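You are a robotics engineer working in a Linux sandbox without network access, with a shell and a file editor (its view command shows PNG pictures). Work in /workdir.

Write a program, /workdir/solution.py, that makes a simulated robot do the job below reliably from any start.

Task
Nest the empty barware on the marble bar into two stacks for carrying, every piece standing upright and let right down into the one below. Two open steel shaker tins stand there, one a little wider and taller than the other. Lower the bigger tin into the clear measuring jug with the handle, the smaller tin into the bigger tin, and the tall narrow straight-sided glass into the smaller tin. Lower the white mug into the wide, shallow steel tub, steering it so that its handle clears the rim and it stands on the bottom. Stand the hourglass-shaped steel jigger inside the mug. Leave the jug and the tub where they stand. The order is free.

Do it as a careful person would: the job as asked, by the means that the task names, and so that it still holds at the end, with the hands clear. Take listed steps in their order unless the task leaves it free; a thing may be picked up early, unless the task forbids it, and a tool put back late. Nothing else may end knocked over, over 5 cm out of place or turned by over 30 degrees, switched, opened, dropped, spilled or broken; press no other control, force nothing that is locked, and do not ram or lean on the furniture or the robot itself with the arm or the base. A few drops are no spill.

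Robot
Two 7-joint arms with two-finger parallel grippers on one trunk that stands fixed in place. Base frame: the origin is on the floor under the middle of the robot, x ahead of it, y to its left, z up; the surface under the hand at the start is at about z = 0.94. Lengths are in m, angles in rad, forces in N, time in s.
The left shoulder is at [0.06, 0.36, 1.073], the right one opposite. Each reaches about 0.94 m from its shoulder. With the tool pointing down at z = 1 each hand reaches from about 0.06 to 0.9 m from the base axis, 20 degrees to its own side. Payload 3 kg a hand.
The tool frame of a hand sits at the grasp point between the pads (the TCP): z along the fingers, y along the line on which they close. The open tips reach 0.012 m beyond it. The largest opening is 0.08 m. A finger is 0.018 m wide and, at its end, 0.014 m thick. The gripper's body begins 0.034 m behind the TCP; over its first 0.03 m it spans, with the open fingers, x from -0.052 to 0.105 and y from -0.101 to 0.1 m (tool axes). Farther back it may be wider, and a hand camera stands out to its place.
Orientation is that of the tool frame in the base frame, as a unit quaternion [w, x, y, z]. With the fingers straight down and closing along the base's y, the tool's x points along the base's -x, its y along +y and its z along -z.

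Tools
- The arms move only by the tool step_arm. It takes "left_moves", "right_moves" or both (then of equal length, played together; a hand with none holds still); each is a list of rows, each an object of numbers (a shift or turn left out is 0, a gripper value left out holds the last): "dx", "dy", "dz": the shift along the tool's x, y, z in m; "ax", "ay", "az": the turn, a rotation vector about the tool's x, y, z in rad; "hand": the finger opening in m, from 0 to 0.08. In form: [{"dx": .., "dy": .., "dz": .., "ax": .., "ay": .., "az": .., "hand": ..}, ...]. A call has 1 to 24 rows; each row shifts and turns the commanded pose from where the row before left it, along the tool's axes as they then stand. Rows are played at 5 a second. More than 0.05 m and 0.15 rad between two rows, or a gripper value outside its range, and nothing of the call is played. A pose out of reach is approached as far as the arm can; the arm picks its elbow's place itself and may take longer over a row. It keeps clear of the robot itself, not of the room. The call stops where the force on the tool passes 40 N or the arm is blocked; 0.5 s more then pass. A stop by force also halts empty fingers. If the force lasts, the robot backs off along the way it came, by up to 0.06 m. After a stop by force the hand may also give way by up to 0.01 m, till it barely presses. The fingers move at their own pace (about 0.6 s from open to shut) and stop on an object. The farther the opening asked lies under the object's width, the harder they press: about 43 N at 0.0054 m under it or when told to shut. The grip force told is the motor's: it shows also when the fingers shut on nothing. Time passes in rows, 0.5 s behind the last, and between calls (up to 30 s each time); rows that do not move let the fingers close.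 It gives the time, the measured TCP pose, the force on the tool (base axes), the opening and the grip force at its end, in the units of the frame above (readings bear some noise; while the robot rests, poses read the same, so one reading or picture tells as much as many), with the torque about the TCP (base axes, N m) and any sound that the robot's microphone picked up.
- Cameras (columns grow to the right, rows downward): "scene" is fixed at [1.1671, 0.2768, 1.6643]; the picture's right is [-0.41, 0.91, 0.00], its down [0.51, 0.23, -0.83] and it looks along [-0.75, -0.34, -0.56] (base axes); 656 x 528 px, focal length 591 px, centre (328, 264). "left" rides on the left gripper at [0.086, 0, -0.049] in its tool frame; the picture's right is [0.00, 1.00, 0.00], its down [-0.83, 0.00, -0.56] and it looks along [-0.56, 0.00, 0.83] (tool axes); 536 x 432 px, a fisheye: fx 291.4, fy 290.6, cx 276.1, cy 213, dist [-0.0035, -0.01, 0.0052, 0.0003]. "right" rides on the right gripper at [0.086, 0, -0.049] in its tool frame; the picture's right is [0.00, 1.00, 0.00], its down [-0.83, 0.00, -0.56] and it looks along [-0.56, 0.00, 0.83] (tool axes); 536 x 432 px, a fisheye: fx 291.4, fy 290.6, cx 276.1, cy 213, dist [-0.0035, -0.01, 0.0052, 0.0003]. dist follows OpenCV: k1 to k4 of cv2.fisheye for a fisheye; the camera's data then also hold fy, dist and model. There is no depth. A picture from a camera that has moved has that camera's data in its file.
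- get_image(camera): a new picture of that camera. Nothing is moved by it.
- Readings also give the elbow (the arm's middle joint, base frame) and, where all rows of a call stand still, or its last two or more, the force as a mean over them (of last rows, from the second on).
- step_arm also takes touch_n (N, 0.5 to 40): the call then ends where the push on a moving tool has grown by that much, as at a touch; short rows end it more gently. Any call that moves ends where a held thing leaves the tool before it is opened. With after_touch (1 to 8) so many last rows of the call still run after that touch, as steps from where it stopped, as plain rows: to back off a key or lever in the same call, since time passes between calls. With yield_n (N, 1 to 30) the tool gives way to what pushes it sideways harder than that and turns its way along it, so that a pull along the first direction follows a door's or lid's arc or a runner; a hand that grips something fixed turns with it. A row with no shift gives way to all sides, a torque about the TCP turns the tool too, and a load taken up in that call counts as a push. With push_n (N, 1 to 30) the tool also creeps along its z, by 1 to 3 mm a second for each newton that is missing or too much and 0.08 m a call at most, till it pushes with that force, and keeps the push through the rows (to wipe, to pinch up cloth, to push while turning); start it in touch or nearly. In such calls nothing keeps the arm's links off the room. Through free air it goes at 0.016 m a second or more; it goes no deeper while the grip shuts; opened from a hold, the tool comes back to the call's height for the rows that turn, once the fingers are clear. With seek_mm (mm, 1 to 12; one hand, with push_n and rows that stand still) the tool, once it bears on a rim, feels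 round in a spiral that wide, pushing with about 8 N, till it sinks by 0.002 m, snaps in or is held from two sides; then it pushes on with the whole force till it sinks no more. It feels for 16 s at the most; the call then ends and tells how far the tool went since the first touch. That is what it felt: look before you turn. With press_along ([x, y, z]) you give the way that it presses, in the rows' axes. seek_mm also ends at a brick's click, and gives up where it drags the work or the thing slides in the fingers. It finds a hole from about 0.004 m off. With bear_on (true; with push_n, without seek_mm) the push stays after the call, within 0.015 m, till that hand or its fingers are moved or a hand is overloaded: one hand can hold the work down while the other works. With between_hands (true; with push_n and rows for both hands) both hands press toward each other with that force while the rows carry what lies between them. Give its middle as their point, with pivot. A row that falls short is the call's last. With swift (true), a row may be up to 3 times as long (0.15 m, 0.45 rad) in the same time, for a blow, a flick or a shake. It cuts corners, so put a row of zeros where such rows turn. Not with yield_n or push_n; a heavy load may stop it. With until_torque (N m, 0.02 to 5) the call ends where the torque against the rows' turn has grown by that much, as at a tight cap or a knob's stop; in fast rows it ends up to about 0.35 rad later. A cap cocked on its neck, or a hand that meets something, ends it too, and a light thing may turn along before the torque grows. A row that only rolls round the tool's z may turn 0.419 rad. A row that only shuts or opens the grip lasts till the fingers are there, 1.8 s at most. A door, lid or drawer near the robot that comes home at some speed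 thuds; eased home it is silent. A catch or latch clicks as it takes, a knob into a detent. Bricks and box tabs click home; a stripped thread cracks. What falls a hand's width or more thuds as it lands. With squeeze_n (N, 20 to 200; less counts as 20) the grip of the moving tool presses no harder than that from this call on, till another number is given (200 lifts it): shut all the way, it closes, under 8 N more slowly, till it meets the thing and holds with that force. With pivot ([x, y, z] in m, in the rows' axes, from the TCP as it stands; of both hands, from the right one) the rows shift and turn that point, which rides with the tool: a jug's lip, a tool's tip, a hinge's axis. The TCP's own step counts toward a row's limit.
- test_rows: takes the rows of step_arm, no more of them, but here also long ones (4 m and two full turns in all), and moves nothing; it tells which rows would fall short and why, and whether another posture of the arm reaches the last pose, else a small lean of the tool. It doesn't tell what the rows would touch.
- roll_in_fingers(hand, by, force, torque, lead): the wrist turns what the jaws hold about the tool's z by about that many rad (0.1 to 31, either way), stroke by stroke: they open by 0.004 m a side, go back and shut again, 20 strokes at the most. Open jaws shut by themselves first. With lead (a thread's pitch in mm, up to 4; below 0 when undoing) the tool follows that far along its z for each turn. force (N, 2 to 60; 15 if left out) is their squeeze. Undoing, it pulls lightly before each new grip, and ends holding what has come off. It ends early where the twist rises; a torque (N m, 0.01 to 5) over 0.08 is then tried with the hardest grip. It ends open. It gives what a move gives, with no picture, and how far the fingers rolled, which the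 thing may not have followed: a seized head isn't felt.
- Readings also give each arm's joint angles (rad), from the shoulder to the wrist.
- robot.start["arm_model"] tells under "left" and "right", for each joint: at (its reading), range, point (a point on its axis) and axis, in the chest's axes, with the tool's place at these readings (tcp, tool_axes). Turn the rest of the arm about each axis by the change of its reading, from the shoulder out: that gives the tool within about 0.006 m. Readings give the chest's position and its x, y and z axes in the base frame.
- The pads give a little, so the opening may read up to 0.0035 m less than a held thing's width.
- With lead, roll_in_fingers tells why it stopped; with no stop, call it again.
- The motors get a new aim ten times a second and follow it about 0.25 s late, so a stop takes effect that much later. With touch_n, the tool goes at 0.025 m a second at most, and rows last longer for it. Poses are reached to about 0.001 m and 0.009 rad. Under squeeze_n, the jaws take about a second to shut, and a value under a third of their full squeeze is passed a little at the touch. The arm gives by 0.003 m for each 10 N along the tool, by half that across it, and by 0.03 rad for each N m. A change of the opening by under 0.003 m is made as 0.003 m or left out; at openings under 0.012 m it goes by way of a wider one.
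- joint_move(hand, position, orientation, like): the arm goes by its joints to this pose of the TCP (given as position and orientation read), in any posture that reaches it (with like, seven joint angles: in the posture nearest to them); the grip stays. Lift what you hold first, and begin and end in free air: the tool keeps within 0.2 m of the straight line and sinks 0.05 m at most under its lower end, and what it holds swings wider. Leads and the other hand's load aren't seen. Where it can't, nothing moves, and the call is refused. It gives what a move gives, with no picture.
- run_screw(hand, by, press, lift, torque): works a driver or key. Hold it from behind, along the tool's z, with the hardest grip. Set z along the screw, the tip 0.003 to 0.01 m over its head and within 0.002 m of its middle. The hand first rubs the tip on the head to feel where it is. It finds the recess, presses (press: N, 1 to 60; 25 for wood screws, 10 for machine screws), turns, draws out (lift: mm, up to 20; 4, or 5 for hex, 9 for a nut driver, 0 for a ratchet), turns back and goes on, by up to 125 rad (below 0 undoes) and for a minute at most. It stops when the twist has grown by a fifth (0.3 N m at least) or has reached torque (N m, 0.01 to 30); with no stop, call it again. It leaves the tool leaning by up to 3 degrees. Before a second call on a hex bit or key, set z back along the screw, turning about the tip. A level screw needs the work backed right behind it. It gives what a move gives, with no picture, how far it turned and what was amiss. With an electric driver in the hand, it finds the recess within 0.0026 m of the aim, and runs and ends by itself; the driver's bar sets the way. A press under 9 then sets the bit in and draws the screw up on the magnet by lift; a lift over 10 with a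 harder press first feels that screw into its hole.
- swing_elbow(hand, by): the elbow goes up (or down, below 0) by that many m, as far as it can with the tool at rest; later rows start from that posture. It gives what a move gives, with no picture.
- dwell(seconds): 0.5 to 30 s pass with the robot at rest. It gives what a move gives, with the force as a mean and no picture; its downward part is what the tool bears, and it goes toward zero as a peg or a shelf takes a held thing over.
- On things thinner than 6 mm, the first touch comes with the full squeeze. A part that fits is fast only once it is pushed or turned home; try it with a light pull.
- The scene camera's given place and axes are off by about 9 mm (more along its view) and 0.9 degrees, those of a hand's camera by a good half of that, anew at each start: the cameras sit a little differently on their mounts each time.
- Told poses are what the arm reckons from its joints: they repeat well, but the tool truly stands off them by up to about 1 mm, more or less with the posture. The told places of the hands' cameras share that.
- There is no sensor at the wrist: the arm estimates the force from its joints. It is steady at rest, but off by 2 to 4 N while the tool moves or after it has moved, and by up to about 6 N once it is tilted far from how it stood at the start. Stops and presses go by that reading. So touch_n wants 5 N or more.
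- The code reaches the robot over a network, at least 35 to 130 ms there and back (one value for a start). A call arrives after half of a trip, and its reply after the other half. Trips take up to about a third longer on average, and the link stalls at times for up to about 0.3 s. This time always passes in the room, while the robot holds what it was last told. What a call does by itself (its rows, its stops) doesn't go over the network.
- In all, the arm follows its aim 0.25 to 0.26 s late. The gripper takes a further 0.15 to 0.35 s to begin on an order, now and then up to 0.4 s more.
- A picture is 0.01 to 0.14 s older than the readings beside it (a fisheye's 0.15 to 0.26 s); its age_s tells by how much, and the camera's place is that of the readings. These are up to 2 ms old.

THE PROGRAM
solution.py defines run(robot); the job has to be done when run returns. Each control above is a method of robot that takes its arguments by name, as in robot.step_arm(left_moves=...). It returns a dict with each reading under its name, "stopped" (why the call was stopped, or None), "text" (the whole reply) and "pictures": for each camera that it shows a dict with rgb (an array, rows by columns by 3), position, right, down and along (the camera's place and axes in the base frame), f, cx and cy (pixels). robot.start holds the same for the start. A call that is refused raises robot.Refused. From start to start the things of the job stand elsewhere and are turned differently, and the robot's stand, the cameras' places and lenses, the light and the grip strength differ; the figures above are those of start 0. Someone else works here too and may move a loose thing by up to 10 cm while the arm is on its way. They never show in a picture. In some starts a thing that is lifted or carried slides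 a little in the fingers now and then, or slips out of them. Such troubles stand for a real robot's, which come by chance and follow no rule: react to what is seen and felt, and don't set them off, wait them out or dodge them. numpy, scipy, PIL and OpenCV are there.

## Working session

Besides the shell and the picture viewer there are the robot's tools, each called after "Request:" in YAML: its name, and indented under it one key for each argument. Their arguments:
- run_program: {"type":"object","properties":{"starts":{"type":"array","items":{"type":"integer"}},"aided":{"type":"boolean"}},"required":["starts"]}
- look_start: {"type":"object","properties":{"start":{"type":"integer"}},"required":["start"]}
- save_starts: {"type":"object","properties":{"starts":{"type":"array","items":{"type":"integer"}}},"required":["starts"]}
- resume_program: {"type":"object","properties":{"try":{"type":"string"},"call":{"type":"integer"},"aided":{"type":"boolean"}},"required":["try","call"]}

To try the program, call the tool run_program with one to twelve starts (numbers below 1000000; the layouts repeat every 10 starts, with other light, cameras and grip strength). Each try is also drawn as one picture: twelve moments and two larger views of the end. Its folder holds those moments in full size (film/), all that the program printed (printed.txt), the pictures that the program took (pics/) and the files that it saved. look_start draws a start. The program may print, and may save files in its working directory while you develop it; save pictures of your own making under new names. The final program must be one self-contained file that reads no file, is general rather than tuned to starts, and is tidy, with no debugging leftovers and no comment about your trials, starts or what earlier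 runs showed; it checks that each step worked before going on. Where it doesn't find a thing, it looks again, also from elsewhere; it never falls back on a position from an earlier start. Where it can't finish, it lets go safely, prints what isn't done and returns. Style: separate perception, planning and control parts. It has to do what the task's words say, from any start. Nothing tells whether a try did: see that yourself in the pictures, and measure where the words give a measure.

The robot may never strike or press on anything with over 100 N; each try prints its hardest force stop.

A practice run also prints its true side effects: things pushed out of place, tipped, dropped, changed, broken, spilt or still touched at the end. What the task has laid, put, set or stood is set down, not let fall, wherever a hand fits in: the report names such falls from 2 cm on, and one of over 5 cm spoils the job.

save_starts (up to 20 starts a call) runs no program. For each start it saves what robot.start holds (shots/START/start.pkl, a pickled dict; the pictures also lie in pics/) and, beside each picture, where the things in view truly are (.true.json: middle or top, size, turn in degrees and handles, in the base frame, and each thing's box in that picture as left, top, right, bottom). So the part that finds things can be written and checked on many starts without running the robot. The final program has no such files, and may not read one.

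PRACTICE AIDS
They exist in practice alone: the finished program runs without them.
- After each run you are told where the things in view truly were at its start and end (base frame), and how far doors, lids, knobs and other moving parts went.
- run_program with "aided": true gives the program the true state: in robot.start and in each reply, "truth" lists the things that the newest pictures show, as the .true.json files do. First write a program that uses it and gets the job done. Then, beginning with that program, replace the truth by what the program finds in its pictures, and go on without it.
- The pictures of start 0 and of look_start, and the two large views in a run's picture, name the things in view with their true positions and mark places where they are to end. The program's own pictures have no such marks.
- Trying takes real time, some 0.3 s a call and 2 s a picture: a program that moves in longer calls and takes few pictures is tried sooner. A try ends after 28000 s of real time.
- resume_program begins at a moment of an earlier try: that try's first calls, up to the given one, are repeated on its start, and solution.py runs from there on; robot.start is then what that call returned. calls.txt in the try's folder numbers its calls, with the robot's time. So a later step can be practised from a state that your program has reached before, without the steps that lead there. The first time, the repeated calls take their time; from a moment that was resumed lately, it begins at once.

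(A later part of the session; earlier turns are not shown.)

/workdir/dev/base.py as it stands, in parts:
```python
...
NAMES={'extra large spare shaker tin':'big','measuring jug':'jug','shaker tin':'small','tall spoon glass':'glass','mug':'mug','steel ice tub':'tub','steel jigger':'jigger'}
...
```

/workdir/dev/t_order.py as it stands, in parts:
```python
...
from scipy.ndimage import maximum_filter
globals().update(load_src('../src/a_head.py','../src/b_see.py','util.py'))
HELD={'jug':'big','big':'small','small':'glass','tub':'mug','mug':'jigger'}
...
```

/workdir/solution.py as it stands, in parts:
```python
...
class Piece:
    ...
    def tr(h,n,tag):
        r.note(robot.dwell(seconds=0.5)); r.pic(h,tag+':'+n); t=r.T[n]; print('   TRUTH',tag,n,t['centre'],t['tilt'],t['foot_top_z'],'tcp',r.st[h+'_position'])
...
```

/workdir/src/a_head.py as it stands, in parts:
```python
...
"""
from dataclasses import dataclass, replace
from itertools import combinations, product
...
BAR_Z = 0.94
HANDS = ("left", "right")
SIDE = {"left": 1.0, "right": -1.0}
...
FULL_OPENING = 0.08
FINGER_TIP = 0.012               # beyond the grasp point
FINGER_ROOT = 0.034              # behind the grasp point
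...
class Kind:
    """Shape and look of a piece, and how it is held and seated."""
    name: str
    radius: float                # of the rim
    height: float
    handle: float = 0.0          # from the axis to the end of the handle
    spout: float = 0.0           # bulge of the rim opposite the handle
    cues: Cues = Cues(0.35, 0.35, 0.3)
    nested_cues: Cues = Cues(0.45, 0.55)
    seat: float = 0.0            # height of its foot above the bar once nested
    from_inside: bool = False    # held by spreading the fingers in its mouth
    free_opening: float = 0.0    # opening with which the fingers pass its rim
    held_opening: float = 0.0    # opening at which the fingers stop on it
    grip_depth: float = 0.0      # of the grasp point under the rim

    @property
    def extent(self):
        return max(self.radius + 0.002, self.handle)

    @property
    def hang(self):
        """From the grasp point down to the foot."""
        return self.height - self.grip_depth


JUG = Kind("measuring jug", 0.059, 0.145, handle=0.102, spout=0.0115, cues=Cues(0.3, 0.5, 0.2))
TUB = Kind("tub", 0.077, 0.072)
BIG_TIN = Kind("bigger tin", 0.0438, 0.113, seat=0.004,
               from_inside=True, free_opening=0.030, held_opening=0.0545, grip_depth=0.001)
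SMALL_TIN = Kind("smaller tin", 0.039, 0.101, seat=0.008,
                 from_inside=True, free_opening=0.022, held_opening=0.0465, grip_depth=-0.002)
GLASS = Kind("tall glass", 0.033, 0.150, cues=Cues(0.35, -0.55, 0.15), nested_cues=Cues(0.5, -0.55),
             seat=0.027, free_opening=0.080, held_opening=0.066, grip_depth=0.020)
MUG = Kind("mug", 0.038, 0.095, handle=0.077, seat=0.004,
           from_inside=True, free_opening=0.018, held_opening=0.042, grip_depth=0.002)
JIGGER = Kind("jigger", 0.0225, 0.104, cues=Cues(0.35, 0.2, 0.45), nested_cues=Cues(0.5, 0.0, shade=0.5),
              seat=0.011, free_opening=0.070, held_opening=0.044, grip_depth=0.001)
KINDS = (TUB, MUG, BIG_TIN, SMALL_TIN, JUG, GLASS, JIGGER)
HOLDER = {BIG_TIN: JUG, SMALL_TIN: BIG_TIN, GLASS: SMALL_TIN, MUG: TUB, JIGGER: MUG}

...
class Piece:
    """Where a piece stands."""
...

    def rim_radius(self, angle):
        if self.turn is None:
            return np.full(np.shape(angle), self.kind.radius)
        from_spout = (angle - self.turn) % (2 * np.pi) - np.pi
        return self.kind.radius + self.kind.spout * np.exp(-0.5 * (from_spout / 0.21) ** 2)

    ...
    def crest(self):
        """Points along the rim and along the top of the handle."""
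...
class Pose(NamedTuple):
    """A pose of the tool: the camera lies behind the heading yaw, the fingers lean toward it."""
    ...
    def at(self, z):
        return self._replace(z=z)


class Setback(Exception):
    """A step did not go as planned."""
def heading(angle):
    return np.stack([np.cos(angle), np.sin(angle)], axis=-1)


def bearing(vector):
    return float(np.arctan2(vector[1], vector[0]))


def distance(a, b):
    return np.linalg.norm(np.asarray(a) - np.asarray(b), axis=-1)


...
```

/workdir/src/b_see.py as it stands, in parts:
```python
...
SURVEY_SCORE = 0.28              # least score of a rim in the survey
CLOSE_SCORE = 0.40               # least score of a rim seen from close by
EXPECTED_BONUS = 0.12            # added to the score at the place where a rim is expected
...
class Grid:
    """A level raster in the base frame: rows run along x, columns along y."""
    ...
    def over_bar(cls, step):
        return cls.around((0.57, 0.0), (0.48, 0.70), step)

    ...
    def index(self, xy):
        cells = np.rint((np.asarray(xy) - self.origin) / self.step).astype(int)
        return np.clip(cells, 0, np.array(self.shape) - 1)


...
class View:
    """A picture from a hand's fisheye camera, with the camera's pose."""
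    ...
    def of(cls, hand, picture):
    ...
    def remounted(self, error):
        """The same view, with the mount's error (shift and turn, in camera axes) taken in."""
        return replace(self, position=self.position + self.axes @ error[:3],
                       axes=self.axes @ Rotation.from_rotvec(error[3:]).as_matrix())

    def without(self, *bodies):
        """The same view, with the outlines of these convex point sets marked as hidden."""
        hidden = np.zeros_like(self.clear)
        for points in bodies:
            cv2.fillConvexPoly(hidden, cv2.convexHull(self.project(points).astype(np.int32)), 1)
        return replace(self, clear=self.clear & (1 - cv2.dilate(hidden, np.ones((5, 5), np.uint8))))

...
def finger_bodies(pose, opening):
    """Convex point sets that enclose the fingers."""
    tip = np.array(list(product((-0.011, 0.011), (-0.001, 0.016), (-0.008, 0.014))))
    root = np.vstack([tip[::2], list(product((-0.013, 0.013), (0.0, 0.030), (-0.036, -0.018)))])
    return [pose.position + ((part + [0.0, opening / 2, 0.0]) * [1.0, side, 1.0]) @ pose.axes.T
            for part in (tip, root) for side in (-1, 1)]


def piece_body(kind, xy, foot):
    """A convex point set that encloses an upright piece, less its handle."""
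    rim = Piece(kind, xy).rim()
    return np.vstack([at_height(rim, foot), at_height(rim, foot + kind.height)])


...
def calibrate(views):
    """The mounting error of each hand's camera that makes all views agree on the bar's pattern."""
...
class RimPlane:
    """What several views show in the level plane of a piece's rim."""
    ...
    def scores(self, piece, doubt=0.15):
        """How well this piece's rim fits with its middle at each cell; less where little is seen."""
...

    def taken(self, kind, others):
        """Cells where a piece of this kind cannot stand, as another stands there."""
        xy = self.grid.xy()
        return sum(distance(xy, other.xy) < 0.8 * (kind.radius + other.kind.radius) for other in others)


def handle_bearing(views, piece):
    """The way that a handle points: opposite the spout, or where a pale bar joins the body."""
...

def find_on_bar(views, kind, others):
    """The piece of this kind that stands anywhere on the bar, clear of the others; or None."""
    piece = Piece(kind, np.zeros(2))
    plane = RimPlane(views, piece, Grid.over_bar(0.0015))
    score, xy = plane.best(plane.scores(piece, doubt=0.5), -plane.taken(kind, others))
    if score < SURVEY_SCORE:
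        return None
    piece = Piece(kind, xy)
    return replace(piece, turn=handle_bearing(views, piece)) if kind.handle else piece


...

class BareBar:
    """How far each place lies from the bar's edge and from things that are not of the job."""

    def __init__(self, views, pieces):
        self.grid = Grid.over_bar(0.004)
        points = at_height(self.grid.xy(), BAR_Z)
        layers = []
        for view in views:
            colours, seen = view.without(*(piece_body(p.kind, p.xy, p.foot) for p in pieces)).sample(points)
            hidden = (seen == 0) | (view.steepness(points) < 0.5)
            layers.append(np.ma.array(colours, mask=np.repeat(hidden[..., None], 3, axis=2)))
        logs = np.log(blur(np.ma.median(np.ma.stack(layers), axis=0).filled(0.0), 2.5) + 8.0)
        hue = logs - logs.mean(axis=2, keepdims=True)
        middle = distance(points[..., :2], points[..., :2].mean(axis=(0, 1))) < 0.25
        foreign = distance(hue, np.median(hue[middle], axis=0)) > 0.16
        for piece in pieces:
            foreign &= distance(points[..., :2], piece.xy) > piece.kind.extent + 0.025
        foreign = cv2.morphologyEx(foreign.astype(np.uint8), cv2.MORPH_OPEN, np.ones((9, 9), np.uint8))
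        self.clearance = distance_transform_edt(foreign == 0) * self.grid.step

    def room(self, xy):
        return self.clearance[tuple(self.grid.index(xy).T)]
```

```bash
cd /workdir && python3 - <<'E'
import re
p='src/a_head.py'; s=open(p).read()
s=s.replace("KINDS = (TUB, MUG, BIG_TIN, SMALL_TIN, JUG, GLASS, JIGGER)\nHOLDER = {BIG_TIN: JUG, SMALL_TIN: BIG_TIN, GLASS: SMALL_TIN, MUG: TUB, JIGGER: MUG}",
"KINDS = (TUB, JUG, MUG, BIG_TIN, SMALL_TIN, GLASS, JIGGER)\nHOLDER = {BIG_TIN: JUG, SMALL_TIN: BIG_TIN, MUG: TUB, JIGGER: MUG, GLASS: SMALL_TIN}\nAIM = {**HOLDER, GLASS: BIG_TIN}  # the tins share an axis, and the held glass veils the inner one")
s=s.replace("held_opening=0.0465, grip_depth=-0.002","held_opening=0.0465, grip_depth=0.0")
s=s.replace('''    def rim_radius(self, angle):''','''    @property
    def stack(self):
        """The kind that stands on the bar in its place."""
        kind = self.kind
        while self.nested and kind in HOLDER:
            kind = HOLDER[kind]
        return kind

    @property
    def in_place(self):
        return self.stack not in HOLDER

    def rim_radius(self, angle):''')
s=s.replace("from dataclasses import","from collections import Counter\nfrom dataclasses import")
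open(p,'w').write(s)
p='src/b_see.py'; s=open(p).read()
s=s.replace('''    def taken(self, kind, others):
        """Cells where a piece of this kind cannot stand, as another stands there."""
        xy = self.grid.xy()
        return sum(distance(xy, other.xy) < 0.8 * (kind.radius + other.kind.radius) for other in others)
''','''    def taken(self, piece, pieces):
        """Cells where this piece cannot stand, as another stack stands there."""
        xy = self.grid.xy()
        return sum(distance(xy, other.xy) < 0.8 * (piece.kind.radius + other.kind.radius)
                   for other in pieces.values() if other.stack is not piece.stack)
''')
i=s.index('def find_on_bar'); j=s.index('class BareBar')
s=s[:i]+'''def with_handle(views, piece):
    """The piece with the bearing of its handle, if it has one."""
    return replace(piece, turn=handle_bearing(views, piece)) if piece.kind.handle else piece


def find_on_bar(views, kind, pieces):
    """The piece of this kind that stands anywhere on the bar, clear of the others; or None."""
    piece = Piece(kind, np.zeros(2))
    plane = RimPlane(views, piece, Grid.over_bar(0.0015))
    score, xy = plane.best(plane.scores(piece, doubt=0.5), -plane.taken(piece, pieces))
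    return Piece(kind, xy) if score >= SURVEY_SCORE else None


def find_near(views, piece, pieces, span, expected=0.0):
    """The piece within span of where it is thought to be, favouring the expected span; or None."""
    plane = RimPlane(views, piece, Grid.around(piece.xy, span + piece.kind.extent + 0.005, 0.001))
    away = distance(plane.grid.xy(), piece.xy)
    bias = EXPECTED_BONUS * (away < expected) - (away > span) - plane.taken(piece, pieces)
    score, xy = plane.best(plane.scores(piece), bias)
    return replace(piece, xy=xy) if score >= CLOSE_SCORE else None


def find_nested(views, kind, pieces):
    """The piece of this kind that stands in its holder; or None."""
    holder = pieces.get(HOLDER.get(kind))
    if holder is None or not holder.in_place:
        return None
    return find_near(views, Piece(kind, holder.xy, nested=True), pieces, span=0.03)


def take_stock(views, nested):
    """All pieces that the views show; those thought nested are looked for there first."""
    pieces = {}
    for kind in KINDS:
        first, second = (find_nested, find_on_bar) if kind in nested else (find_on_bar, find_nested)
        piece = first(views, kind, pieces) or second(views, kind, pieces)
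        if piece:
            pieces[kind] = with_handle(views, piece)
    return pieces


'''+s[j:]
open(p,'w').write(s)
E
cat > src/c_plan.py <<'E'


# ---------------------------------------------------------------------------------------------
# Planning
# ---------------------------------------------------------------------------------------------

# Boxes in the tool's axes, each by two opposite corners.
PALM = ((-0.052, -0.101, -0.3), (0.040, 0.101, -FINGER_ROOT))
CAMERA = ((0.040, -0.035, -0.3), (0.110, 0.035, -FINGER_ROOT))
OPEN_FINGERS = ((-0.009, -0.056, -FINGER_ROOT), (0.009, 0.056, FINGER_TIP))

LEANS = np.radians([0, 10, -10, 18, 26])
WRIST_TURNS = np.radians(np.arange(-165, 106, 15))   # of the left hand; mirrored for the right
LEAST_GAP = 0.010                # between the hand and a piece beside it
GOOD_GAP = 0.030
LEAST_HEADROOM = 0.020           # between what travels and a piece under it
GOOD_HEADROOM = 0.035
TRAVEL_Z = BAR_Z + 0.27
MIDDLE = np.array([0.50, 0.0])   # of the part of the bar that both hands reach
PARKED = {hand: Pose(np.array([0.30, 0.62 * side]), BAR_Z + 0.36, 0.8 * side) for hand, side in SIDE.items()}


class Grip(NamedTuple):
    """A hand on a piece, as both stand when it is taken."""
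    hand: str
    pose: Pose
    piece: Piece

    def landing(self, pose, nested):
        """The piece as it stands when it is let go at this pose."""
        turn = None if self.piece.turn is None else self.piece.turn + pose.yaw - self.pose.yaw
        return Piece(self.piece.kind, pose.xy, nested, turn)


class Reach:
    """How far an arm stretches."""

    def __init__(self, model, chest):
        shoulder, elbow, wrist = np.array(model["point"])[[0, 3, 5]]
        self.shoulder = shoulder + chest
        self.length = distance(shoulder, elbow) + distance(elbow, wrist) - 0.011
        self.wrist_back = abs((wrist - model["tcp"]) @ model["axis"][6])
        self.wrist_aside = np.linalg.norm(np.cross(wrist - model["tcp"], model["axis"][6]))

    def facing(self, xy):
        return bearing(xy - self.shoulder[:2])

    def ceiling(self, pose):
        """The greatest height to which the tool can rise from this pose; 0 if it is out of reach."""
        heights = np.arange(BAR_Z, BAR_Z + 0.5, 0.002)
        along = pose.axes[:, 2]
        span = pose.at(0.0).position + np.outer(heights, (0, 0, 1)) - self.wrist_back * along - self.shoulder
        stretch = np.hypot(span @ along, np.linalg.norm(np.cross(span, along), axis=1) - self.wrist_aside)
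        return heights[stretch < self.length].max(initial=0.0)


def between(start, goal, stride, twist=0.14):
    """Poses in even steps after start, up to goal."""
    turn = np.hypot(goal.yaw - start.yaw, goal.lean - start.lean)
    count = 1 + int(max(distance(start.position, goal.position) / stride, turn / twist))
    return [Pose(*(a + (b - a) * step / count for a, b in zip(start, goal))) for step in range(1, count + 1)]


def gap(pose, boxes, pieces):
    """The least distance between these parts of the hand and the tops of these pieces."""
    local = [(piece.crest() - pose.position) @ pose.axes for piece in pieces if distance(piece.xy, pose.xy) < 0.3]
    return min((distance(points, np.clip(points, *box)).min() for points in local for box in boxes), default=1.0)


def cheapest_first(options):
    """Of pairs of a cost and a choice, those with a finite cost in its order."""
    return sorted((option for option in options if np.isfinite(option[0])), key=lambda option: option[0])


def survey_stations(reaches, offset):
    """Poses for both hands at once, from which their cameras see the whole bar several times over."""
    shifts = [0.16, 0.0, -0.16]
    for x, height, lean in ((0.65, 0.31, 0.0), (0.54, 0.34, -0.2), (0.38, 0.34, -0.45)):
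        for shift in shifts:
            places = {hand: np.array([x - abs(offset), 0.24 * SIDE[hand] + shift + offset]) for hand in HANDS}
            yield {hand: Pose(xy, BAR_Z + height, reaches[hand].facing(xy), lean) for hand, xy in places.items()}
        shifts.reverse()


class Planner:
    """Chooses grips, places and routes among the pieces as they are known to stand."""

    def __init__(self, reaches, pieces, bar):
        self.reaches, self.pieces, self.bar = reaches, pieces, bar

    def besides(self, kind):
        return [piece for piece in self.pieces.values() if piece.kind is not kind]

    def around(self, piece):
        """The other pieces of its stack."""
        return [other for other in self.besides(piece.kind) if other.stack is piece.stack]

    def route(self, hand, start, goal, load=None):
        """A way up, across and down; None where the arm cannot lift high enough for it."""
        hang, extent, stride = (load.hang, load.extent, 0.024) if load else (FINGER_TIP, 0.06, 0.04)
        others = self.besides(load)
        cruise = max([TRAVEL_Z] + [other.top + hang + GOOD_HEADROOM for other in others])
        first = start.at(max(start.z, cruise))
        path = [pose.at(min(pose.z, self.reaches[hand].ceiling(pose)))
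                for pose in (first, *between(first, goal.at(max(goal.z, cruise)), stride))]
        path[0] = start.at(max(start.z, path[0].z))
        for pose, other in product(path, others):
            passes_low = pose.z - hang < other.top + LEAST_HEADROOM
            if passes_low and distance(other.crest()[:, :2], pose.xy).min() < extent + GOOD_GAP:
                return None
        return path + [goal] if min(pose.z for pose in path) - hang > BAR_Z + GOOD_HEADROOM else None

    def awkwardness(self, hand, pose, piece):
        """The cost of holding a piece thus where it stands; infinite if the hand cannot be there."""
        reach = self.reaches[hand]
        parts = (PALM, CAMERA) if piece.kind.from_inside else (PALM, CAMERA, OPEN_FINGERS)
        clearance = gap(pose, parts, [p for p in self.besides(piece.kind) if p.stack is not piece.stack])
        rise = reach.ceiling(pose) - pose.z
        if clearance < LEAST_GAP or rise < 0.06:
            return np.inf
        front = pose.position + np.array([(PALM[0][0], y, -FINGER_ROOT) for y in (-0.1, 0.0, 0.1)]) @ pose.axes.T
        return (abs(pose.yaw - reach.facing(pose.xy)) + 5 * abs(pose.lean) + distance(pose.xy, reach.shoulder[:2])
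                + 60 * max(GOOD_GAP - clearance, 0) + 20 * max(GOOD_GAP - self.bar.room(front[:, :2]).min(), 0)
                + 10 * max(0.15 - rise, 0))

    def stances(self, hand, xy, z, lean):
        """The poses at this place through the wrist's range."""
        yaws = self.reaches[hand].facing(xy) + SIDE[hand] * WRIST_TURNS
        return [Pose(xy, z, yaw, lean) for yaw in yaws if abs(yaw) < 2.9]

    def grips(self, kind):
        """Grips on a piece, best first; last those with which it cannot be brought to its holder."""
        piece, options = self.pieces[kind], []
        for hand, lean in product(HANDS, LEANS):
            grips = cheapest_first((self.awkwardness(hand, pose, piece), Grip(hand, pose, piece))
                                   for pose in self.stances(hand, piece.xy, piece.top - kind.grip_depth, lean))
            if grips:
                best = grips[0][1]
                onward = next((cost for cost, pose in self.seats(best) if self.route(hand, best.pose, pose, kind)), 20)
                options += [(cost + onward, grip) for cost, grip in grips]
        return [grip for _, grip in cheapest_first(options)]

    def seats(self, grip):
        """Costs and poses, best first, at which the held piece stands in its holder, handle and all."""
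        kind, options = grip.piece.kind, []
        aim = self.pieces.get(AIM[kind])
        for pose in self.stances(grip.hand, aim.xy, grip.pose.z + kind.seat, grip.pose.lean) if aim else ():
            if kind.handle:
                shift = (kind.handle - kind.radius) / 2 * heading(grip.landing(pose, True).turn)
                pose = pose._replace(xy=aim.xy - shift)
            landed = grip.landing(pose, True)
            if self.floor(pose, landed):
                options.append((self.awkwardness(grip.hand, pose, landed), pose))
        return cheapest_first(options)

    def floor(self, pose, landed):
        """How low the hand may feel for a seat, short of the holder's rim; None if that bars it."""
        heights = pose.z + np.arange(-0.005, 0.007, 0.001)
        return next((z for z in heights if gap(pose.at(z), (PALM, CAMERA), self.around(landed)) > 0.0015), None)

    def free_spots(self, grip):
        """Poses, best first, at which the held piece stands on the bare bar in reach of both hands."""
        kind = grip.piece.kind
        spots = Grid.around(MIDDLE, (0.16, 0.24), 0.02).xy().reshape(-1, 2)
        room = np.min([self.bar.room(spots)] + [distance(spots, other.xy) - other.kind.extent
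                                                for other in self.besides(kind)], axis=0) - kind.extent
        merit = np.where(room > LEAST_GAP, np.minimum(room, 0.10) - 0.15 * distance(spots, MIDDLE), -np.inf)
        while np.isfinite(merit.max()):
            spot = spots[merit.argmax()]
            merit[distance(spots, spot) < 0.08] = -np.inf
            options = cheapest_first((self.awkwardness(grip.hand, pose, grip.landing(pose, False)), pose)
                                     for pose in self.stances(grip.hand, spot, grip.pose.z, grip.pose.lean))
            yield from (pose for _, pose in options[:1])

    def in_the_way(self, kind):
        """The kind of the nearest loose piece that the hand may meet over this one; or None."""
        near = cheapest_first((distance(other.xy, self.pieces[kind].xy), other.kind)
                              for other in self.besides(kind) if not other.in_place)
        return next((other for apart, other in near if apart < 0.15), None)

    def nearer_hand(self, xy):
        return min(HANDS, key=lambda hand: distance(xy, self.reaches[hand].shoulder[:2]))

    def lookouts(self, hand, xy):
        """Two poses side by side from which the camera sees this place and what is around it."""
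        reach = self.reaches[hand]
        yaw = reach.facing(xy)
        middle = reach.shoulder[:2] + np.clip(distance(xy, reach.shoulder[:2]) - 0.06, 0.22, 0.62) * heading(yaw)
        return [Pose(middle + side * heading(yaw + np.pi / 2), TRAVEL_Z, yaw) for side in (-0.07, 0.07)]
E
cat > src/d_move.py <<'E'


# ---------------------------------------------------------------------------------------------
# Control
# ---------------------------------------------------------------------------------------------

ROW_KEYS = ("dx", "dy", "dz", "ax", "ay", "az")
MOST_ROWS = 24
BRISK, STEADY, FEELING = 0.045, 0.025, 0.008         # m per row
TOUCH = 7.0                      # N


class Arms:
    """Moves the hands and keeps the newest readings."""

    def __init__(self, robot):
        self.robot, self.readings = robot, dict(robot.start)

    def call(self, control, **arguments):
        try:
            reply = control(**arguments)
        except self.robot.Refused as refusal:
            raise Setback(f"the robot refused a call: {refusal}") from refusal
        self.readings.update(reply)
        return reply

    def frame(self, hand):
        axes = Rotation.from_quat(np.roll(self.readings[f"{hand}_orientation"], -1)).as_matrix()
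        return np.array(self.readings[f"{hand}_position"]), axes

    def pose(self, hand):
        position, axes = self.frame(hand)
        yaw = bearing((axes[1, 1], -axes[0, 1]))
        return Pose(position[:2], position[2], yaw, bearing((-axes[2, 2], axes[:2, 2] @ heading(yaw))))

    def opening(self, hand):
        return self.readings[f"{hand}_width"]

    def holds(self, hand, kind):
        return abs(self.opening(hand) - kind.held_opening) < 0.006

    def rows(self, hand, poses):
        """One row to each of these poses in turn, from where the hand is."""
        frames = [self.frame(hand)] + [(pose.position, pose.axes) for pose in poses]
        steps = [(*(axes.T @ (target - position)), *Rotation.from_matrix(axes.T @ turned).as_rotvec())
                 for (position, axes), (target, turned) in zip(frames, frames[1:])]
        return [dict(zip(ROW_KEYS, map(float, step))) for step in steps]

    def strides(self, hand, path, stride):
        legs = zip([self.pose(hand), *path], path)
        return self.rows(hand, [pose for start, goal in legs for pose in between(start, goal, stride)])

    def can_follow(self, hand, path):
        """Whether the arm reaches all along the path."""
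        marks = path[:-2:1 + len(path) // 12] + path[-2:]
        reply = self.call(self.robot.test_rows, **{f"{hand}_moves": self.rows(hand, marks)})
        return "every row is in reach" in reply["text"]

    def play(self, rows, **options):
        """Play the rows of one hand or of both; gives the reason if they were stopped."""
        count = max(map(len, rows.values()))
        padded = {f"{hand}_moves": own + [{}] * (count - len(own)) for hand, own in rows.items()}
        for first in range(0, count, MOST_ROWS):
            part = {name: own[first:first + MOST_ROWS] for name, own in padded.items()}
            stopped = self.call(self.robot.step_arm, **part, **options)["stopped"]
            if stopped:
                return stopped
        return None

    def follow(self, paths, stride=BRISK):
        """Take one hand or both along their paths through free air."""
        for _ in range(2):
            stopped = self.play({hand: self.strides(hand, path, stride) for hand, path in paths.items()})
            if stopped:
                raise Setback(stopped)
            paths = {hand: path[-1:] for hand, path in paths.items()
                     if distance(self.frame(hand)[0], path[-1].position) > 0.005}
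            if not paths:
                return
        raise Setback("the arm fell short")

    def lower(self, hand, pose):
        """Go straight down to the pose or till the hand bears on something; gives the height reached."""
        self.follow({hand: [pose.at(self.pose(hand).z)]}, FEELING)
        self.play({hand: self.strides(hand, [pose], FEELING)}, touch_n=TOUCH)
        return self.pose(hand).z

    def set_fingers(self, hand, opening):
        self.play({hand: [{"hand": opening}] + [{}] * 4})

    def pictures(self, hands):
        """A picture from each of these hands, once they have come to rest."""
        self.call(self.robot.dwell, seconds=0.5)
        return [self.call(self.robot.get_image, camera=hand)["pictures"][hand] for hand in hands]
E
cat > src/e_job.py <<'E'


# ---------------------------------------------------------------------------------------------
# The job
# ---------------------------------------------------------------------------------------------

HOVER = 0.035                    # of the grasp point over a rim, for the last look before a grip
IN_PLACE = 0.008                 # how far a piece may be seen from where the plan has it
SEARCH_SPAN = 0.13               # how far round its last place a piece is looked for first
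SURVEY_OFFSETS = (0.0, 0.04, -0.04)
MOST_ATTEMPTS = 7


class Job:
    """Nests the pieces one by one, checking each step and looking again after a setback."""

    def __init__(self, robot):
        self.arms = Arms(robot)
        self.reaches = {hand: Reach(robot.start["arm_model"][hand], robot.start["chest position"]) for hand in HANDS}
        self.mounts = dict.fromkeys(HANDS, np.zeros(6))
        self.pieces, self.planner, self.grip = {}, None, None
        self.at_work = set()
        self.surveys, self.attempts = 0, Counter()

    def work(self):
        self.survey()
        while kind := self.next_due():
            self.attempts[kind] += 1
            try:
                self.nest(kind)
            except Setback as setback:
                print(f"{kind.name}: {setback}; looking again")
                self.recover(kind)

    def next_due(self):
        """A loose piece whose holder is ready; one that has given trouble waits for the others."""
        due = [kind for kind, holder in HOLDER.items()
               if kind in self.pieces and not self.pieces[kind].nested and self.attempts[kind] < MOST_ATTEMPTS
               and holder in self.pieces and self.pieces[holder].in_place]
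        return min(due, key=lambda kind: self.attempts[kind] // 3, default=None)

    def undone(self):
        return [kind for kind in HOLDER if kind not in self.pieces or not self.pieces[kind].nested]

    # Looking

    def look(self, *hands):
        views = []
        for hand, picture in zip(hands, self.arms.pictures(hands)):
            pose = self.arms.pose(hand)
            bodies = finger_bodies(pose, self.arms.opening(hand))
            if self.grip:
                bodies.append(piece_body(self.load, pose.xy, pose.z - self.load.hang))
            views.append(View.of(hand, picture).remounted(self.mounts[hand]).without(*bodies))
        return views

    def survey(self):
        """Look over the whole bar, and again from other places while a piece is missing."""
        nested = set(HOLDER) - set(self.undone())
        self.clear_for(None)
        for _ in range(2):
            views = []
            for station in survey_stations(self.reaches, SURVEY_OFFSETS[self.surveys % len(SURVEY_OFFSETS)]):
                self.arms.follow({hand: [pose] for hand, pose in station.items()})
                views += self.look(*HANDS)
            self.arms.follow({hand: [PARKED[hand]] for hand in HANDS})
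            if not self.surveys:
                self.mounts = calibrate(views)
                views = [view.remounted(self.mounts[view.hand]) for view in views]
            self.surveys += 1
            self.pieces = take_stock(views, nested)
            self.planner = Planner(self.reaches, self.pieces, BareBar(views, self.pieces.values()))
            if len(self.pieces) == len(KINDS):
                break

    def confirm(self, hand, kind):
        """Check that the piece under the hand is where the plan has it; gives how far it is off."""
        known = self.pieces[kind]
        seen = find_near(self.look(hand), known, self.pieces, span=0.03, expected=0.006)
        if seen is None or distance(seen.xy, known.xy) > IN_PLACE:
            raise Setback(f"the {kind.name} is not seen where it was")
        self.pieces[kind] = seen
        return seen.xy - known.xy

    def inspect(self, hand, piece, span):
        """The piece as two new views show it near its supposed place; or None."""
        views = []
        for pose in self.planner.lookouts(hand, piece.xy):
            self.travel(hand, pose)
            views += self.look(hand)
        seen = find_near(views, piece, self.pieces, span)
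        return seen and with_handle(views, seen)

    # Moving

    @property
    def load(self):
        return self.grip and self.grip.piece.kind

    def clear_for(self, hand):
        """Park any other hand that is out over the bar."""
        for other in self.at_work - {hand}:
            here = self.arms.pose(other)
            self.arms.follow({other: self.planner.route(other, here, PARKED[other]) or [PARKED[other]]})
        self.at_work = {hand} - {None}

    def way_to(self, hand, goal):
        self.clear_for(hand)
        return self.planner.route(hand, self.arms.pose(hand), goal, self.load)

    def can_reach(self, hand, goal):
        path = self.way_to(hand, goal)
        return path is not None and self.arms.can_follow(hand, path)

    def travel(self, hand, goal):
        path = self.way_to(hand, goal)
        if path is None:
            raise Setback("the hand has no clear way")
        self.arms.follow({hand: path}, STEADY if self.grip else BRISK)

    # Handling

    def nest(self, kind):
        """Bring a piece into its holder, or else nearer to that end."""
        if self.pick_up(kind):
            seat = next((pose for _, pose in self.planner.seats(self.grip)
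                         if self.can_reach(self.grip.hand, pose)), None)
            if seat:
                return self.put_down(seat, nested=True)
        else:
            blocker = self.planner.in_the_way(kind)
            if not (blocker and self.pick_up(blocker)):
                raise Setback("neither hand can get at it")
        self.set_aside()

    def pick_up(self, kind):
        """Take hold of a piece; False if no grip on it can be reached."""
        grip = next((grip for grip in self.planner.grips(kind) if self.can_reach(grip.hand, grip.pose)), None)
        if grip is None:
            return False
        hand = grip.hand
        self.arms.set_fingers(hand, kind.free_opening)
        self.travel(hand, grip.pose.at(grip.piece.top + HOVER))
        pose = grip.pose._replace(xy=grip.pose.xy + self.confirm(hand, kind))
        if self.arms.lower(hand, pose) > pose.z + 0.003:
            raise Setback("the hand met something on its way down")
        self.arms.set_fingers(hand, FULL_OPENING if kind.from_inside else 0.0)
        self.grip = Grip(hand, pose, self.pieces[kind])
        self.check_hold()
        return True

    def check_hold(self):
        if not self.arms.holds(self.grip.hand, self.load):
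            raise Setback(f"the {self.load.name} is not in the fingers")

    def let_go(self):
        self.arms.set_fingers(self.grip.hand, self.load.free_opening)
        self.grip = None

    def put_down(self, pose, nested):
        """Carry the load to this pose, lower it till it bears, let go and see that it stands."""
        hand, kind = self.grip.hand, self.load
        landed = self.grip.landing(pose, nested)
        brim = max((piece.top for piece in self.planner.around(landed)), default=BAR_Z + JUG.height)
        self.travel(hand, pose.at(brim + kind.hang + LEAST_HEADROOM))
        self.check_hold()
        if nested:
            pose = pose._replace(xy=pose.xy + self.confirm(hand, AIM[kind]))
        reached = self.arms.lower(hand, pose.at(self.planner.floor(pose, landed) or pose.z))
        self.check_hold()
        if reached > pose.z + kind.grip_depth + FINGER_TIP:
            raise Setback(f"the {kind.name} bore on something before it was down")
        landed = self.pieces[kind] = self.grip.landing(pose, nested)
        self.let_go()
        seen = self.inspect(hand, landed, span=0.015)
        if seen is None:
            raise Setback(f"the {kind.name} is not seen standing where it was let go")
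        self.pieces[kind] = seen

    def set_aside(self):
        """Stand the load on a free spot of the bar."""
        for pose in self.planner.free_spots(self.grip):
            if self.can_reach(self.grip.hand, pose):
                return self.put_down(pose, nested=False)
        raise Setback(f"there is no room to put the {self.load.name} down")

    def recover(self, kind):
        """Empty the hand, then find out anew where the pieces stand."""
        suspect = self.pieces[kind]
        if self.grip and self.arms.holds(self.grip.hand, self.load):
            suspect = self.pieces[AIM[kind]]
            self.set_aside()
        elif self.grip:
            suspect = self.grip.landing(self.arms.pose(self.grip.hand), nested=False)
            self.let_go()
        seen = self.inspect(self.planner.nearer_hand(suspect.xy), suspect, SEARCH_SPAN)
        if seen and not seen.nested and self.attempts[kind] % 3:
            self.pieces[seen.kind] = seen
        else:
            self.survey()

    def withdraw(self):
        """Lower what is still held till it bears, let go and take the hands away."""
        if self.grip:
            self.arms.lower(self.grip.hand, self.arms.pose(self.grip.hand).at(self.grip.pose.z))
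            self.let_go()
        self.clear_for(None)


def run(robot):
    job = Job(robot)
    for stage in (job.work, job.withdraw):
        try:
            stage()
        except Setback as setback:
            print(f"Cannot go on: {setback}")
    for kind in job.undone():
        print(f"Not done: the {kind.name} is not in the {HOLDER[kind].name}.")
    if not job.undone():
        print("Both stacks are nested.")
E
cat > dev/wrap.py <<'E'


# ---- development wrapper -------------------------------------------------------------------
import sys, pickle, time, traceback
sys.path.insert(0,'/workdir/dev')
from base import NAMES
_KN={'big':BIG_TIN,'small':SMALL_TIN,'glass':GLASS,'mug':MUG,'jigger':JIGGER,'jug':JUG,'tub':TUB}; _NK={v:k for k,v in _KN.items()}
_run=run; _T={}; _L=[]; _F=None; _J=[]
def _log(*a): print(*a,file=_F,flush=True)
def _axis(n):
    t=_T[n]; return np.array(t['centre'][:2])-{'jug':0.015,'mug':0.0185}.get(n,0)*heading(np.radians(t['yaw']))
class _Proxy:
    def __init__(s,r): s._r=r; s.start=r.start; s.Refused=r.Refused; s.st=dict(r.start); s.low=9
    def __getattr__(s,name):
        f=getattr(s._r,name)
        def g(**kw):
            o=f(**kw); s.st.update(o); tr=o.pop('truth',None) or []
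            if isinstance(tr,dict): tr=tr.get('things',[])
            for t in tr:
                if t['name'] in NAMES: _T[NAMES[t['name']]]=t
            who='/'.join(fr.name for fr in traceback.extract_stack()[-9:-2] if fr.name in Job.__dict__ or fr.name in('lower','set_fingers'))
            if name=='get_image':
                c=kw['camera']; p=dict(o['pictures'][c]); p['rgb']=cv2.imencode('.png',p['rgb'])[1]; J=_J[0]
                p.update(cam=c,tag=who,truth=dict(_T),w=s.st[c+'_width'],held=J.load and _NK[J.load]); p['tcp'],p['R']=J.arms.frame(c); _L.append(p)
            elif name=='test_rows':
                if 'every row is in reach' not in o['text']: _log('   test',list(kw),o['text'][:260].replace('\n',' '))
            elif name=='step_arm':
                hs=[h for h in HANDS if h+'_moves' in kw]; s.low=min([s.low]+[o[h+'_elbow'][2] for h in hs])
                if len(hs)==1 or o['stopped']:
                    h=hs[0]; J=_J[0]; extra=''
                    if J.load and _T:
                        n=_NK[J.load]; extra='held %s off %s dz %.1f tilt %s'%(n,np.round((_axis(n)-o[h+'_position'][:2])*1000,1),1000*(_T[n]['centre'][2]-J.load.height/2+J.load.hang-o[h+'_position'][2]),_T[n]['tilt'])
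                    _log('%6.1f'%o['time_s'],h[0],who,len(kw[h+'_moves']),o[h+'_position'],'w',o[h+'_width'],'F',o[h+'_ft_force'],'elb %.2f'%o[h+'_elbow'][2],extra,(o['stopped'] or '')[:110])
            return o
        return g
_best=RimPlane.best
def _b(self,scores,bias):
    sc,xy=_best(self,scores,bias); d=distance(self.grid.xy(),xy)
    RimPlane.last=(float(scores[d<0.002].max()),float((scores+bias)[d>0.008].max()),xy); return sc,xy
RimPlane.best=_b
_fn=find_near; _fb=find_on_bar; _wh=with_handle
def _rep(tag,k,nv,res):
    a,b,xy=RimPlane.last; n=_NK[k]
    _log('   SEE',tag,n,'views',nv,'pic',len(_L)-1,'score %.2f/%.2f'%(a,b),np.round(xy,4),'ok' if res else 'NONE','err %.1f'%(1000*distance(xy,_axis(n))) if n in _T else '')
def find_near(views,piece,pieces,span,**kw):
    r=_fn(views,piece,pieces,span,**kw); _rep('near%.3f%s%s'%(span,'N'*piece.nested,'L'*bool(_J[0].grip)),piece.kind,len(views),r); return r
def find_on_bar(views,kind,pieces):
    r=_fb(views,kind,pieces); _rep('bar',kind,len(views),r); return r
def with_handle(views,piece):
    r=_wh(views,piece); n=_NK[piece.kind]
    if piece.kind.handle: _log('   HANDLE',n,round(np.degrees(r.turn)),'true',_T[n]['yaw']%360 if n in _T else '')
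    return r
_init=Job.__init__
def _i(self,robot): _J.append(self); _init(self,robot)
Job.__init__=_i
_rec=Job.recover
def _r(self,*a): _log('RECOVER',sys.exc_info()[1]); return _rec(self,*a)
Job.recover=_r
_pd=Job.put_down
def _p(self,pose,nested):
    g=self.grip; _log('PUT',_NK[self.load],g.hand,'lean %.0f yaw %.0f -> %.0f'%tuple(np.degrees([g.pose.lean,g.pose.yaw,pose.yaw])),nested); return _pd(self,pose,nested)
Job.put_down=_p
def run(robot):
    global _F
    _F=open('trace.txt','w'); P=_Proxy(robot); t=time.time()
    try: _run(P)
    finally:
        _log('END real %.0f sim %.0f lowest elbow %.3f'%(time.time()-t,P.st['time_s'],P.low))
        pickle.dump(_L,open('log.pkl','wb')); pickle.dump(_J[0].mounts,open('cal.pkl','wb'))
E
cat > mk.sh <<'E'
#!/bin/bash
cd /workdir; cat src/[a-e]_*.py > solution.py; [ "$1" = dev ] && cat dev/wrap.py >> solution.py; python3 -c "import solution"; rm -rf __pycache__
E
chmod +x mk.sh; ./mk.sh dev; wc -l solution.py; df -h /workdir | tail -1; du -sh runs/007_start20
```

```text
1070 solution.py
/dev/vda        252G  2.0G   80G   3% /
43M	runs/007_start20
```

Request:
run_program:
  starts: [3,1]
  aided: true

```text
start 3: the program ran to its end; ended at 300 s after 171 calls; force stops 0; side effects: none; picture: runs/008_start3/film.png
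truly, at the start (base frame, m): extra large spare shaker tin middle [0.533, 0.157, 0.997], turned -84.0 degrees; measuring jug middle [0.507, -0.098, 1.012], turned -20.0 degrees; shaker tin middle [0.719, 0.262, 0.99], turned 84.0 degrees; tall spoon glass middle [0.366, 0.135, 1.015], turned 84.0 degrees; mug middle [0.325, -0.276, 0.987], turned 180.0 degrees; steel ice tub middle [0.717, -0.272, 0.976], turned 6.0 degrees; steel jigger middle [0.779, 0.106, 0.992], turned 70.0 degrees
truly, at the end (base frame, m): extra large spare shaker tin middle [0.494, -0.094, 1.001], turned -102.0 degrees; measuring jug middle [0.507, -0.098, 1.012], turned -20.0 degrees; shaker tin middle [0.493, -0.094, 0.999], turned 46.0 degrees; tall spoon glass middle [0.493, -0.093, 1.043], turned 73.0 degrees; mug middle [0.721, -0.271, 0.991], turned 171.0 degrees; steel ice tub middle [0.717, -0.272, 0.976], turned 6.0 degrees; steel jigger middle [0.736, -0.274, 1.003], turned 30.0 degrees; coaster middle [0.49, -0.53, 0.943], turned -78.0 degrees
truly, parts that move: white flip lid turns from 0 (shut) to 165 (open) degrees: -0 at the start, -0 to -0 on the way, -0 at the end; coaster drawer slides from 0 (shut) to 330 (open) mm: 0 at the start, 0 to 0 on the way, 0 at the end
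Both stacks are nested.

start 1: the program ran to its end; ended at 268 s after 170 calls; force stops 0; side effects: none; picture: runs/008_start1/film.png
truly, at the start (base frame, m): extra large spare shaker tin middle [0.232, 0.043, 0.997], turned 122.0 degrees; measuring jug middle [0.435, -0.072, 1.012], turned -101.0 degrees; shaker tin middle [0.617, 0.177, 0.99], turned -84.0 degrees; tall spoon glass middle [0.408, 0.422, 1.015], turned -160.0 degrees; mug middle [0.244, -0.377, 0.987], turned 35.0 degrees; steel ice tub middle [0.634, -0.158, 0.976], turned 148.0 degrees; steel jigger middle [0.513, 0.135, 0.992], turned -139.0 degrees; steel pourer middle [0.877, 0.103, 1.257], turned -88.0 degrees; steel ice tongs middle [0.56, -0.401, 0.951], turned -82.0 degrees
truly, at the end (base frame, m): extra large spare shaker tin middle [0.437, -0.059, 1.001], turned 118.0 degrees; measuring jug middle [0.435, -0.072, 1.012], turned -101.0 degrees; shaker tin middle [0.436, -0.06, 0.999], turned -129.0 degrees; tall spoon glass middle [0.436, -0.059, 1.043], turned 142.0 degrees; mug middle [0.633, -0.161, 0.991], turned 63.0 degrees; steel ice tub middle [0.634, -0.158, 0.976], turned 148.0 degrees; steel jigger middle [0.625, -0.176, 1.003], turned -154.0 degrees; coaster middle [0.39, -0.53, 0.943], turned -78.0 degrees; bar spoon middle [0.514, 0.518, 0.945], turned -86.0 degrees
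truly, parts that move: white flip lid turns from 0 (shut) to 165 (open) degrees: -0 at the start, -0 to -0 on the way, -0 at the end; coaster drawer slides from 0 (shut) to 330 (open) mm: 0 at the start, 0 to 0 on the way, 0 at the end
bigger tin: the bigger tin is not seen where it was; looking again
Both stacks are nested.
```

```bash
cd /workdir && grep -v '^ *[0-9]' runs/008_start3/trace.txt | cut -c1-170; grep -E 'test|RECOV|END|PUT|NONE|0.130' runs/008_start1/trace.txt | cut -c1-330 | head -30; grep -E 'lower|pick_up/set' runs/008_start1/trace.txt | cut -c1-190 | sed 's/work.nest.//' | head -16
```

```text
   SEE bar tub views 18 pic 17 score 0.66/0.34 [ 0.7161 -0.2718] ok err 0.9
   SEE bar jug views 18 pic 17 score 0.60/0.18 [ 0.4938 -0.0933] ok err 1.0
   HANDLE jug 340 true 340.0
   SEE bar mug views 18 pic 17 score 0.74/0.39 [ 0.3443 -0.2764] ok err 0.9
   HANDLE mug 180 true 180.0
   SEE bar big views 18 pic 17 score 0.66/0.23 [0.5345 0.1572] ok err 1.5
   SEE bar small views 18 pic 17 score 0.62/0.20 [0.7215 0.2623] ok err 2.5
   SEE bar glass views 18 pic 17 score 0.50/0.21 [0.3676 0.135 ] ok err 1.6
   SEE bar jigger views 18 pic 17 score 0.48/0.24 [0.7817 0.1058] ok err 2.7
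   SEE near0.030 big views 1 pic 18 score 0.59/0.23 [0.5341 0.1569] ok err 1.1
PUT big right lean 0 yaw 47 -> 32 True
   SEE near0.030L jug views 1 pic 19 score 0.57/0.22 [ 0.4941 -0.0931] ok err 1.2
   SEE near0.015N big views 2 pic 21 score 0.55/0.26 [ 0.4956 -0.0939] ok err 1.6
   SEE near0.030 small views 1 pic 22 score 0.67/0.27 [0.721  0.2621] ok err 2.0
PUT small left lean 0 yaw -8 -> -46 True
   SEE near0.030NL big views 1 pic 23 score 0.57/0.36 [ 0.4949 -0.0948] ok err 1.3
   SEE near0.015N small views 2 pic 25 score 0.63/0.37 [ 0.4963 -0.0957] ok err 2.4
   SEE near0.030 mug views 1 pic 26 score 0.57/0.31 [ 0.3436 -0.276 ] ok err 0.1
PUT mug right lean 0 yaw 16 -> 8 True
   SEE near0.030L tub views 1 pic 27 score 0.69/0.42 [ 0.7197 -0.2724] ok err 2.8
   SEE near0.015N mug views 2 pic 29 score 0.76/0.30 [ 0.7416 -0.2749] ok err 2.6
   HANDLE mug 168 true 171.0
   SEE near0.030 jigger views 1 pic 30 score 0.47/0.21 [0.7818 0.1061] ok err 2.8
PUT jigger left lean 10 yaw -19 -> -25 False
   SEE near0.015 jigger views 2 pic 32 score 0.51/0.22 [0.5781 0.1192] ok err 2.3
   SEE near0.030 jigger views 1 pic 33 score 0.51/0.19 [0.5783 0.1204] ok err 2.4
PUT jigger right lean 0 yaw 43 -> 7 True
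   SEE near0.030NL mug views 1 pic 34 score 0.67/0.32 [ 0.7408 -0.2747] ok err 1.7
   SEE near0.015N jigger views 2 pic 36 score 0.79/0.28 [ 0.7388 -0.2754] ok err 3.2
   SEE near0.030 glass views 1 pic 37 score 0.54/0.16 [0.3684 0.1342] ok err 2.5
PUT glass left lean 0 yaw -36 -> -46 True
   SEE near0.030NL big views 1 pic 38 score 0.67/0.34 [ 0.4951 -0.0949] ok err 1.4
   SEE near0.015N glass views 2 pic 40 score 0.57/0.15 [ 0.4962 -0.0948] ok err 3.7
END real 683 sim 300 lowest elbow 1.280
   SEE near0.030 big views 1 pic 18 score 0.08/0.19 [0.2291 0.0428] NONE err 93.1
RECOVER the bigger tin is not seen where it was
   SEE near0.130 big views 2 pic 20 score 0.63/0.21 [0.3224 0.0463] ok err 1.7
PUT big left lean 0 yaw -50 -> -48 True
PUT small left lean 0 yaw -18 -> -48 True
   test ['right_moves'] right hand would fall short: row 9 (row 9: the arm would meet the robot's body; short by 0.026 m and 0.0 rad; no clear posture reaches the last pose from here; it does with the tool turned by [-0.157, 0.209, 0.0] rad about the base axes)
   test ['right_moves'] right hand would fall short: row 9 (row 9: joint 2, 4 at its end (1 is at the shoulder); short by 0.008 m and 0.0 rad; no clear posture reaches the last pose from here; it does with the tool turned by [-0.209, 0.175, 0.0] rad about the base axes)
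   test ['right_moves'] right hand would fall short: row 9 (row 9: the arm would meet the robot's body; short by 0.015 m and 0.0 rad; no clear posture reaches the last pose from here; it does with the tool turned by [-0.244, 0.105, 0.0] rad about the base axes)
   test ['right_moves'] right hand would fall short: row 11 (row 11: the arm would meet the robot's body; short by 0.023 m and 0.0 rad; no clear posture reaches the last pose from here; it does with the tool turned by [-0.244, 0.105, 0.0] rad about the base axes)
   test ['right_moves'] right hand would fall short: row 8 (row 8: the arm would meet the robot's body; short by 0.021 m and 0.0 rad; no clear posture reaches the last pose from here; it does with the tool turned by [-0.157, 0.209, 0.0] rad about the base axes)
   test ['right_moves'] right hand would fall short: row 9 (row 9: the arm would meet the robot's body; short by 0.022 m and 0.0 rad; no clear posture reaches the last pose from here; it does with the tool turned by [-0.209, 0.175, 0.0] rad about the base axes)
   test ['right_moves'] right hand would fall short: row 9 (row 9: the arm would meet the robot's body; short by 0.019 m and 0.0 rad; no clear posture reaches the last pose from here; it does with the tool turned by [-0.157, 0.209, 0.0] rad about the base axes)
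   test ['right_moves'] right hand would fall short: row 9 (row 9: the arm would meet the robot's body; short by 0.014 m and 0.0 rad; no clear posture reaches the last pose from here; it does with the tool turned by [-0.209, 0.175, 0.0] rad about the base axes)
   test ['right_moves'] right hand would fall short: row 9 (row 9: joint 2, 4 at its end (1 is at the shoulder); short by 0.011 m and 0.0 rad; no clear posture reaches the last pose from here; it does with the tool turned by [-0.087, 0.244, 0.0] rad about the base axes)
   test ['right_moves'] right hand would fall short: row 9 (row 9: joint 2, 4 at its end (1 is at the shoulder); short by 0.051 m and 0.0 rad; no clear posture reaches the last pose from here; it does with the tool turned by [-0.297, 0.419, -0.07] rad about the base axes)
PUT mug right lean -10 yaw -9 -> 19 True
PUT jigger right lean 0 yaw 32 -> 18 True
PUT glass left lean 0 yaw 10 -> -48 True
END real 649 sim 268 lowest elbow 1.252
  54.0 r pick_up/set_fingers 5 [0.3, -0.6201, 1.2997] w 0.0305 F [-0.1, 2.7, 0.9] elb 1.37  
  76.2 l pick_up/set_fingers 5 [0.2636, 0.1293, 1.2111] w 0.03 F [-0.4, 1.0, -1.1] elb 1.34  
  80.3 l pick_up/lower 1 [0.3227, 0.0466, 1.088] w 0.03 F [-1.6, 1.4, -0.3] elb 1.38  
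  82.5 l pick_up/lower 5 [0.3231, 0.0467, 1.0516] w 0.03 F [-0.6, 1.1, 0.3] elb 1.39  
  88.9 l pick_up/set_fingers 5 [0.3231, 0.0468, 1.0516] w 0.0572 F [-0.5, 1.3, 0.0] elb 1.39  
  94.7 l put_down/lower 1 [0.4383, -0.0593, 1.2173] w 0.0572 F [-0.8, 1.6, -2.4] elb 1.39 held big off [-0.3  1.3] dz 0.2 tilt 0 
 101.8 l put_down/lower 21 [0.4376, -0.06, 1.0554] w 0.0572 F [0.0, 0.9, 2.7] elb 1.38 held big off [-0.6  2. ] dz 1.1 tilt 0 
 112.6 l pick_up/set_fingers 5 [0.4488, 0.0326, 1.2103] w 0.0224 F [-0.3, 0.9, -0.6] elb 1.40  
 117.2 l pick_up/lower 1 [0.618, 0.1755, 1.0769] w 0.0224 F [-0.2, 1.8, -0.2] elb 1.38  
 119.2 l pick_up/lower 5 [0.6182, 0.1752, 1.0403] w 0.0224 F [-1.5, 0.9, -0.4] elb 1.37  
 125.6 l pick_up/set_fingers 5 [0.6182, 0.1752, 1.0403] w 0.047 F [-1.3, 0.6, -0.7] elb 1.37  
 132.6 l put_down/lower 1 [0.4364, -0.0593, 1.2052] w 0.0473 F [-0.1, 0.6, -2.6] elb 1.39 held small off [-0.4  2.3] dz 0.3 tilt 1 
 139.2 l put_down/lower 20 [0.436, -0.0605, 1.0537] w 0.0475 F [-0.2, 1.7, -2.8] elb 1.38 held small off [0.  1.5] dz 0.8 tilt 1 
 154.4 r pick_up/set_fingers 5 [0.2998, -0.6199, 1.2993] w 0.0184 F [0.4, 3.1, 1.2] elb 1.37  
 160.1 r pick_up/lower 1 [0.2289, -0.3865, 1.0704] w 0.0184 F [0.7, 2.6, 0.9] elb 1.26  
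 162.2 r pick_up/lower 5 [0.2289, -0.3869, 1.0327] w 0.0184 F [-0.5, 2.4, 1.9] elb 1.25  
```

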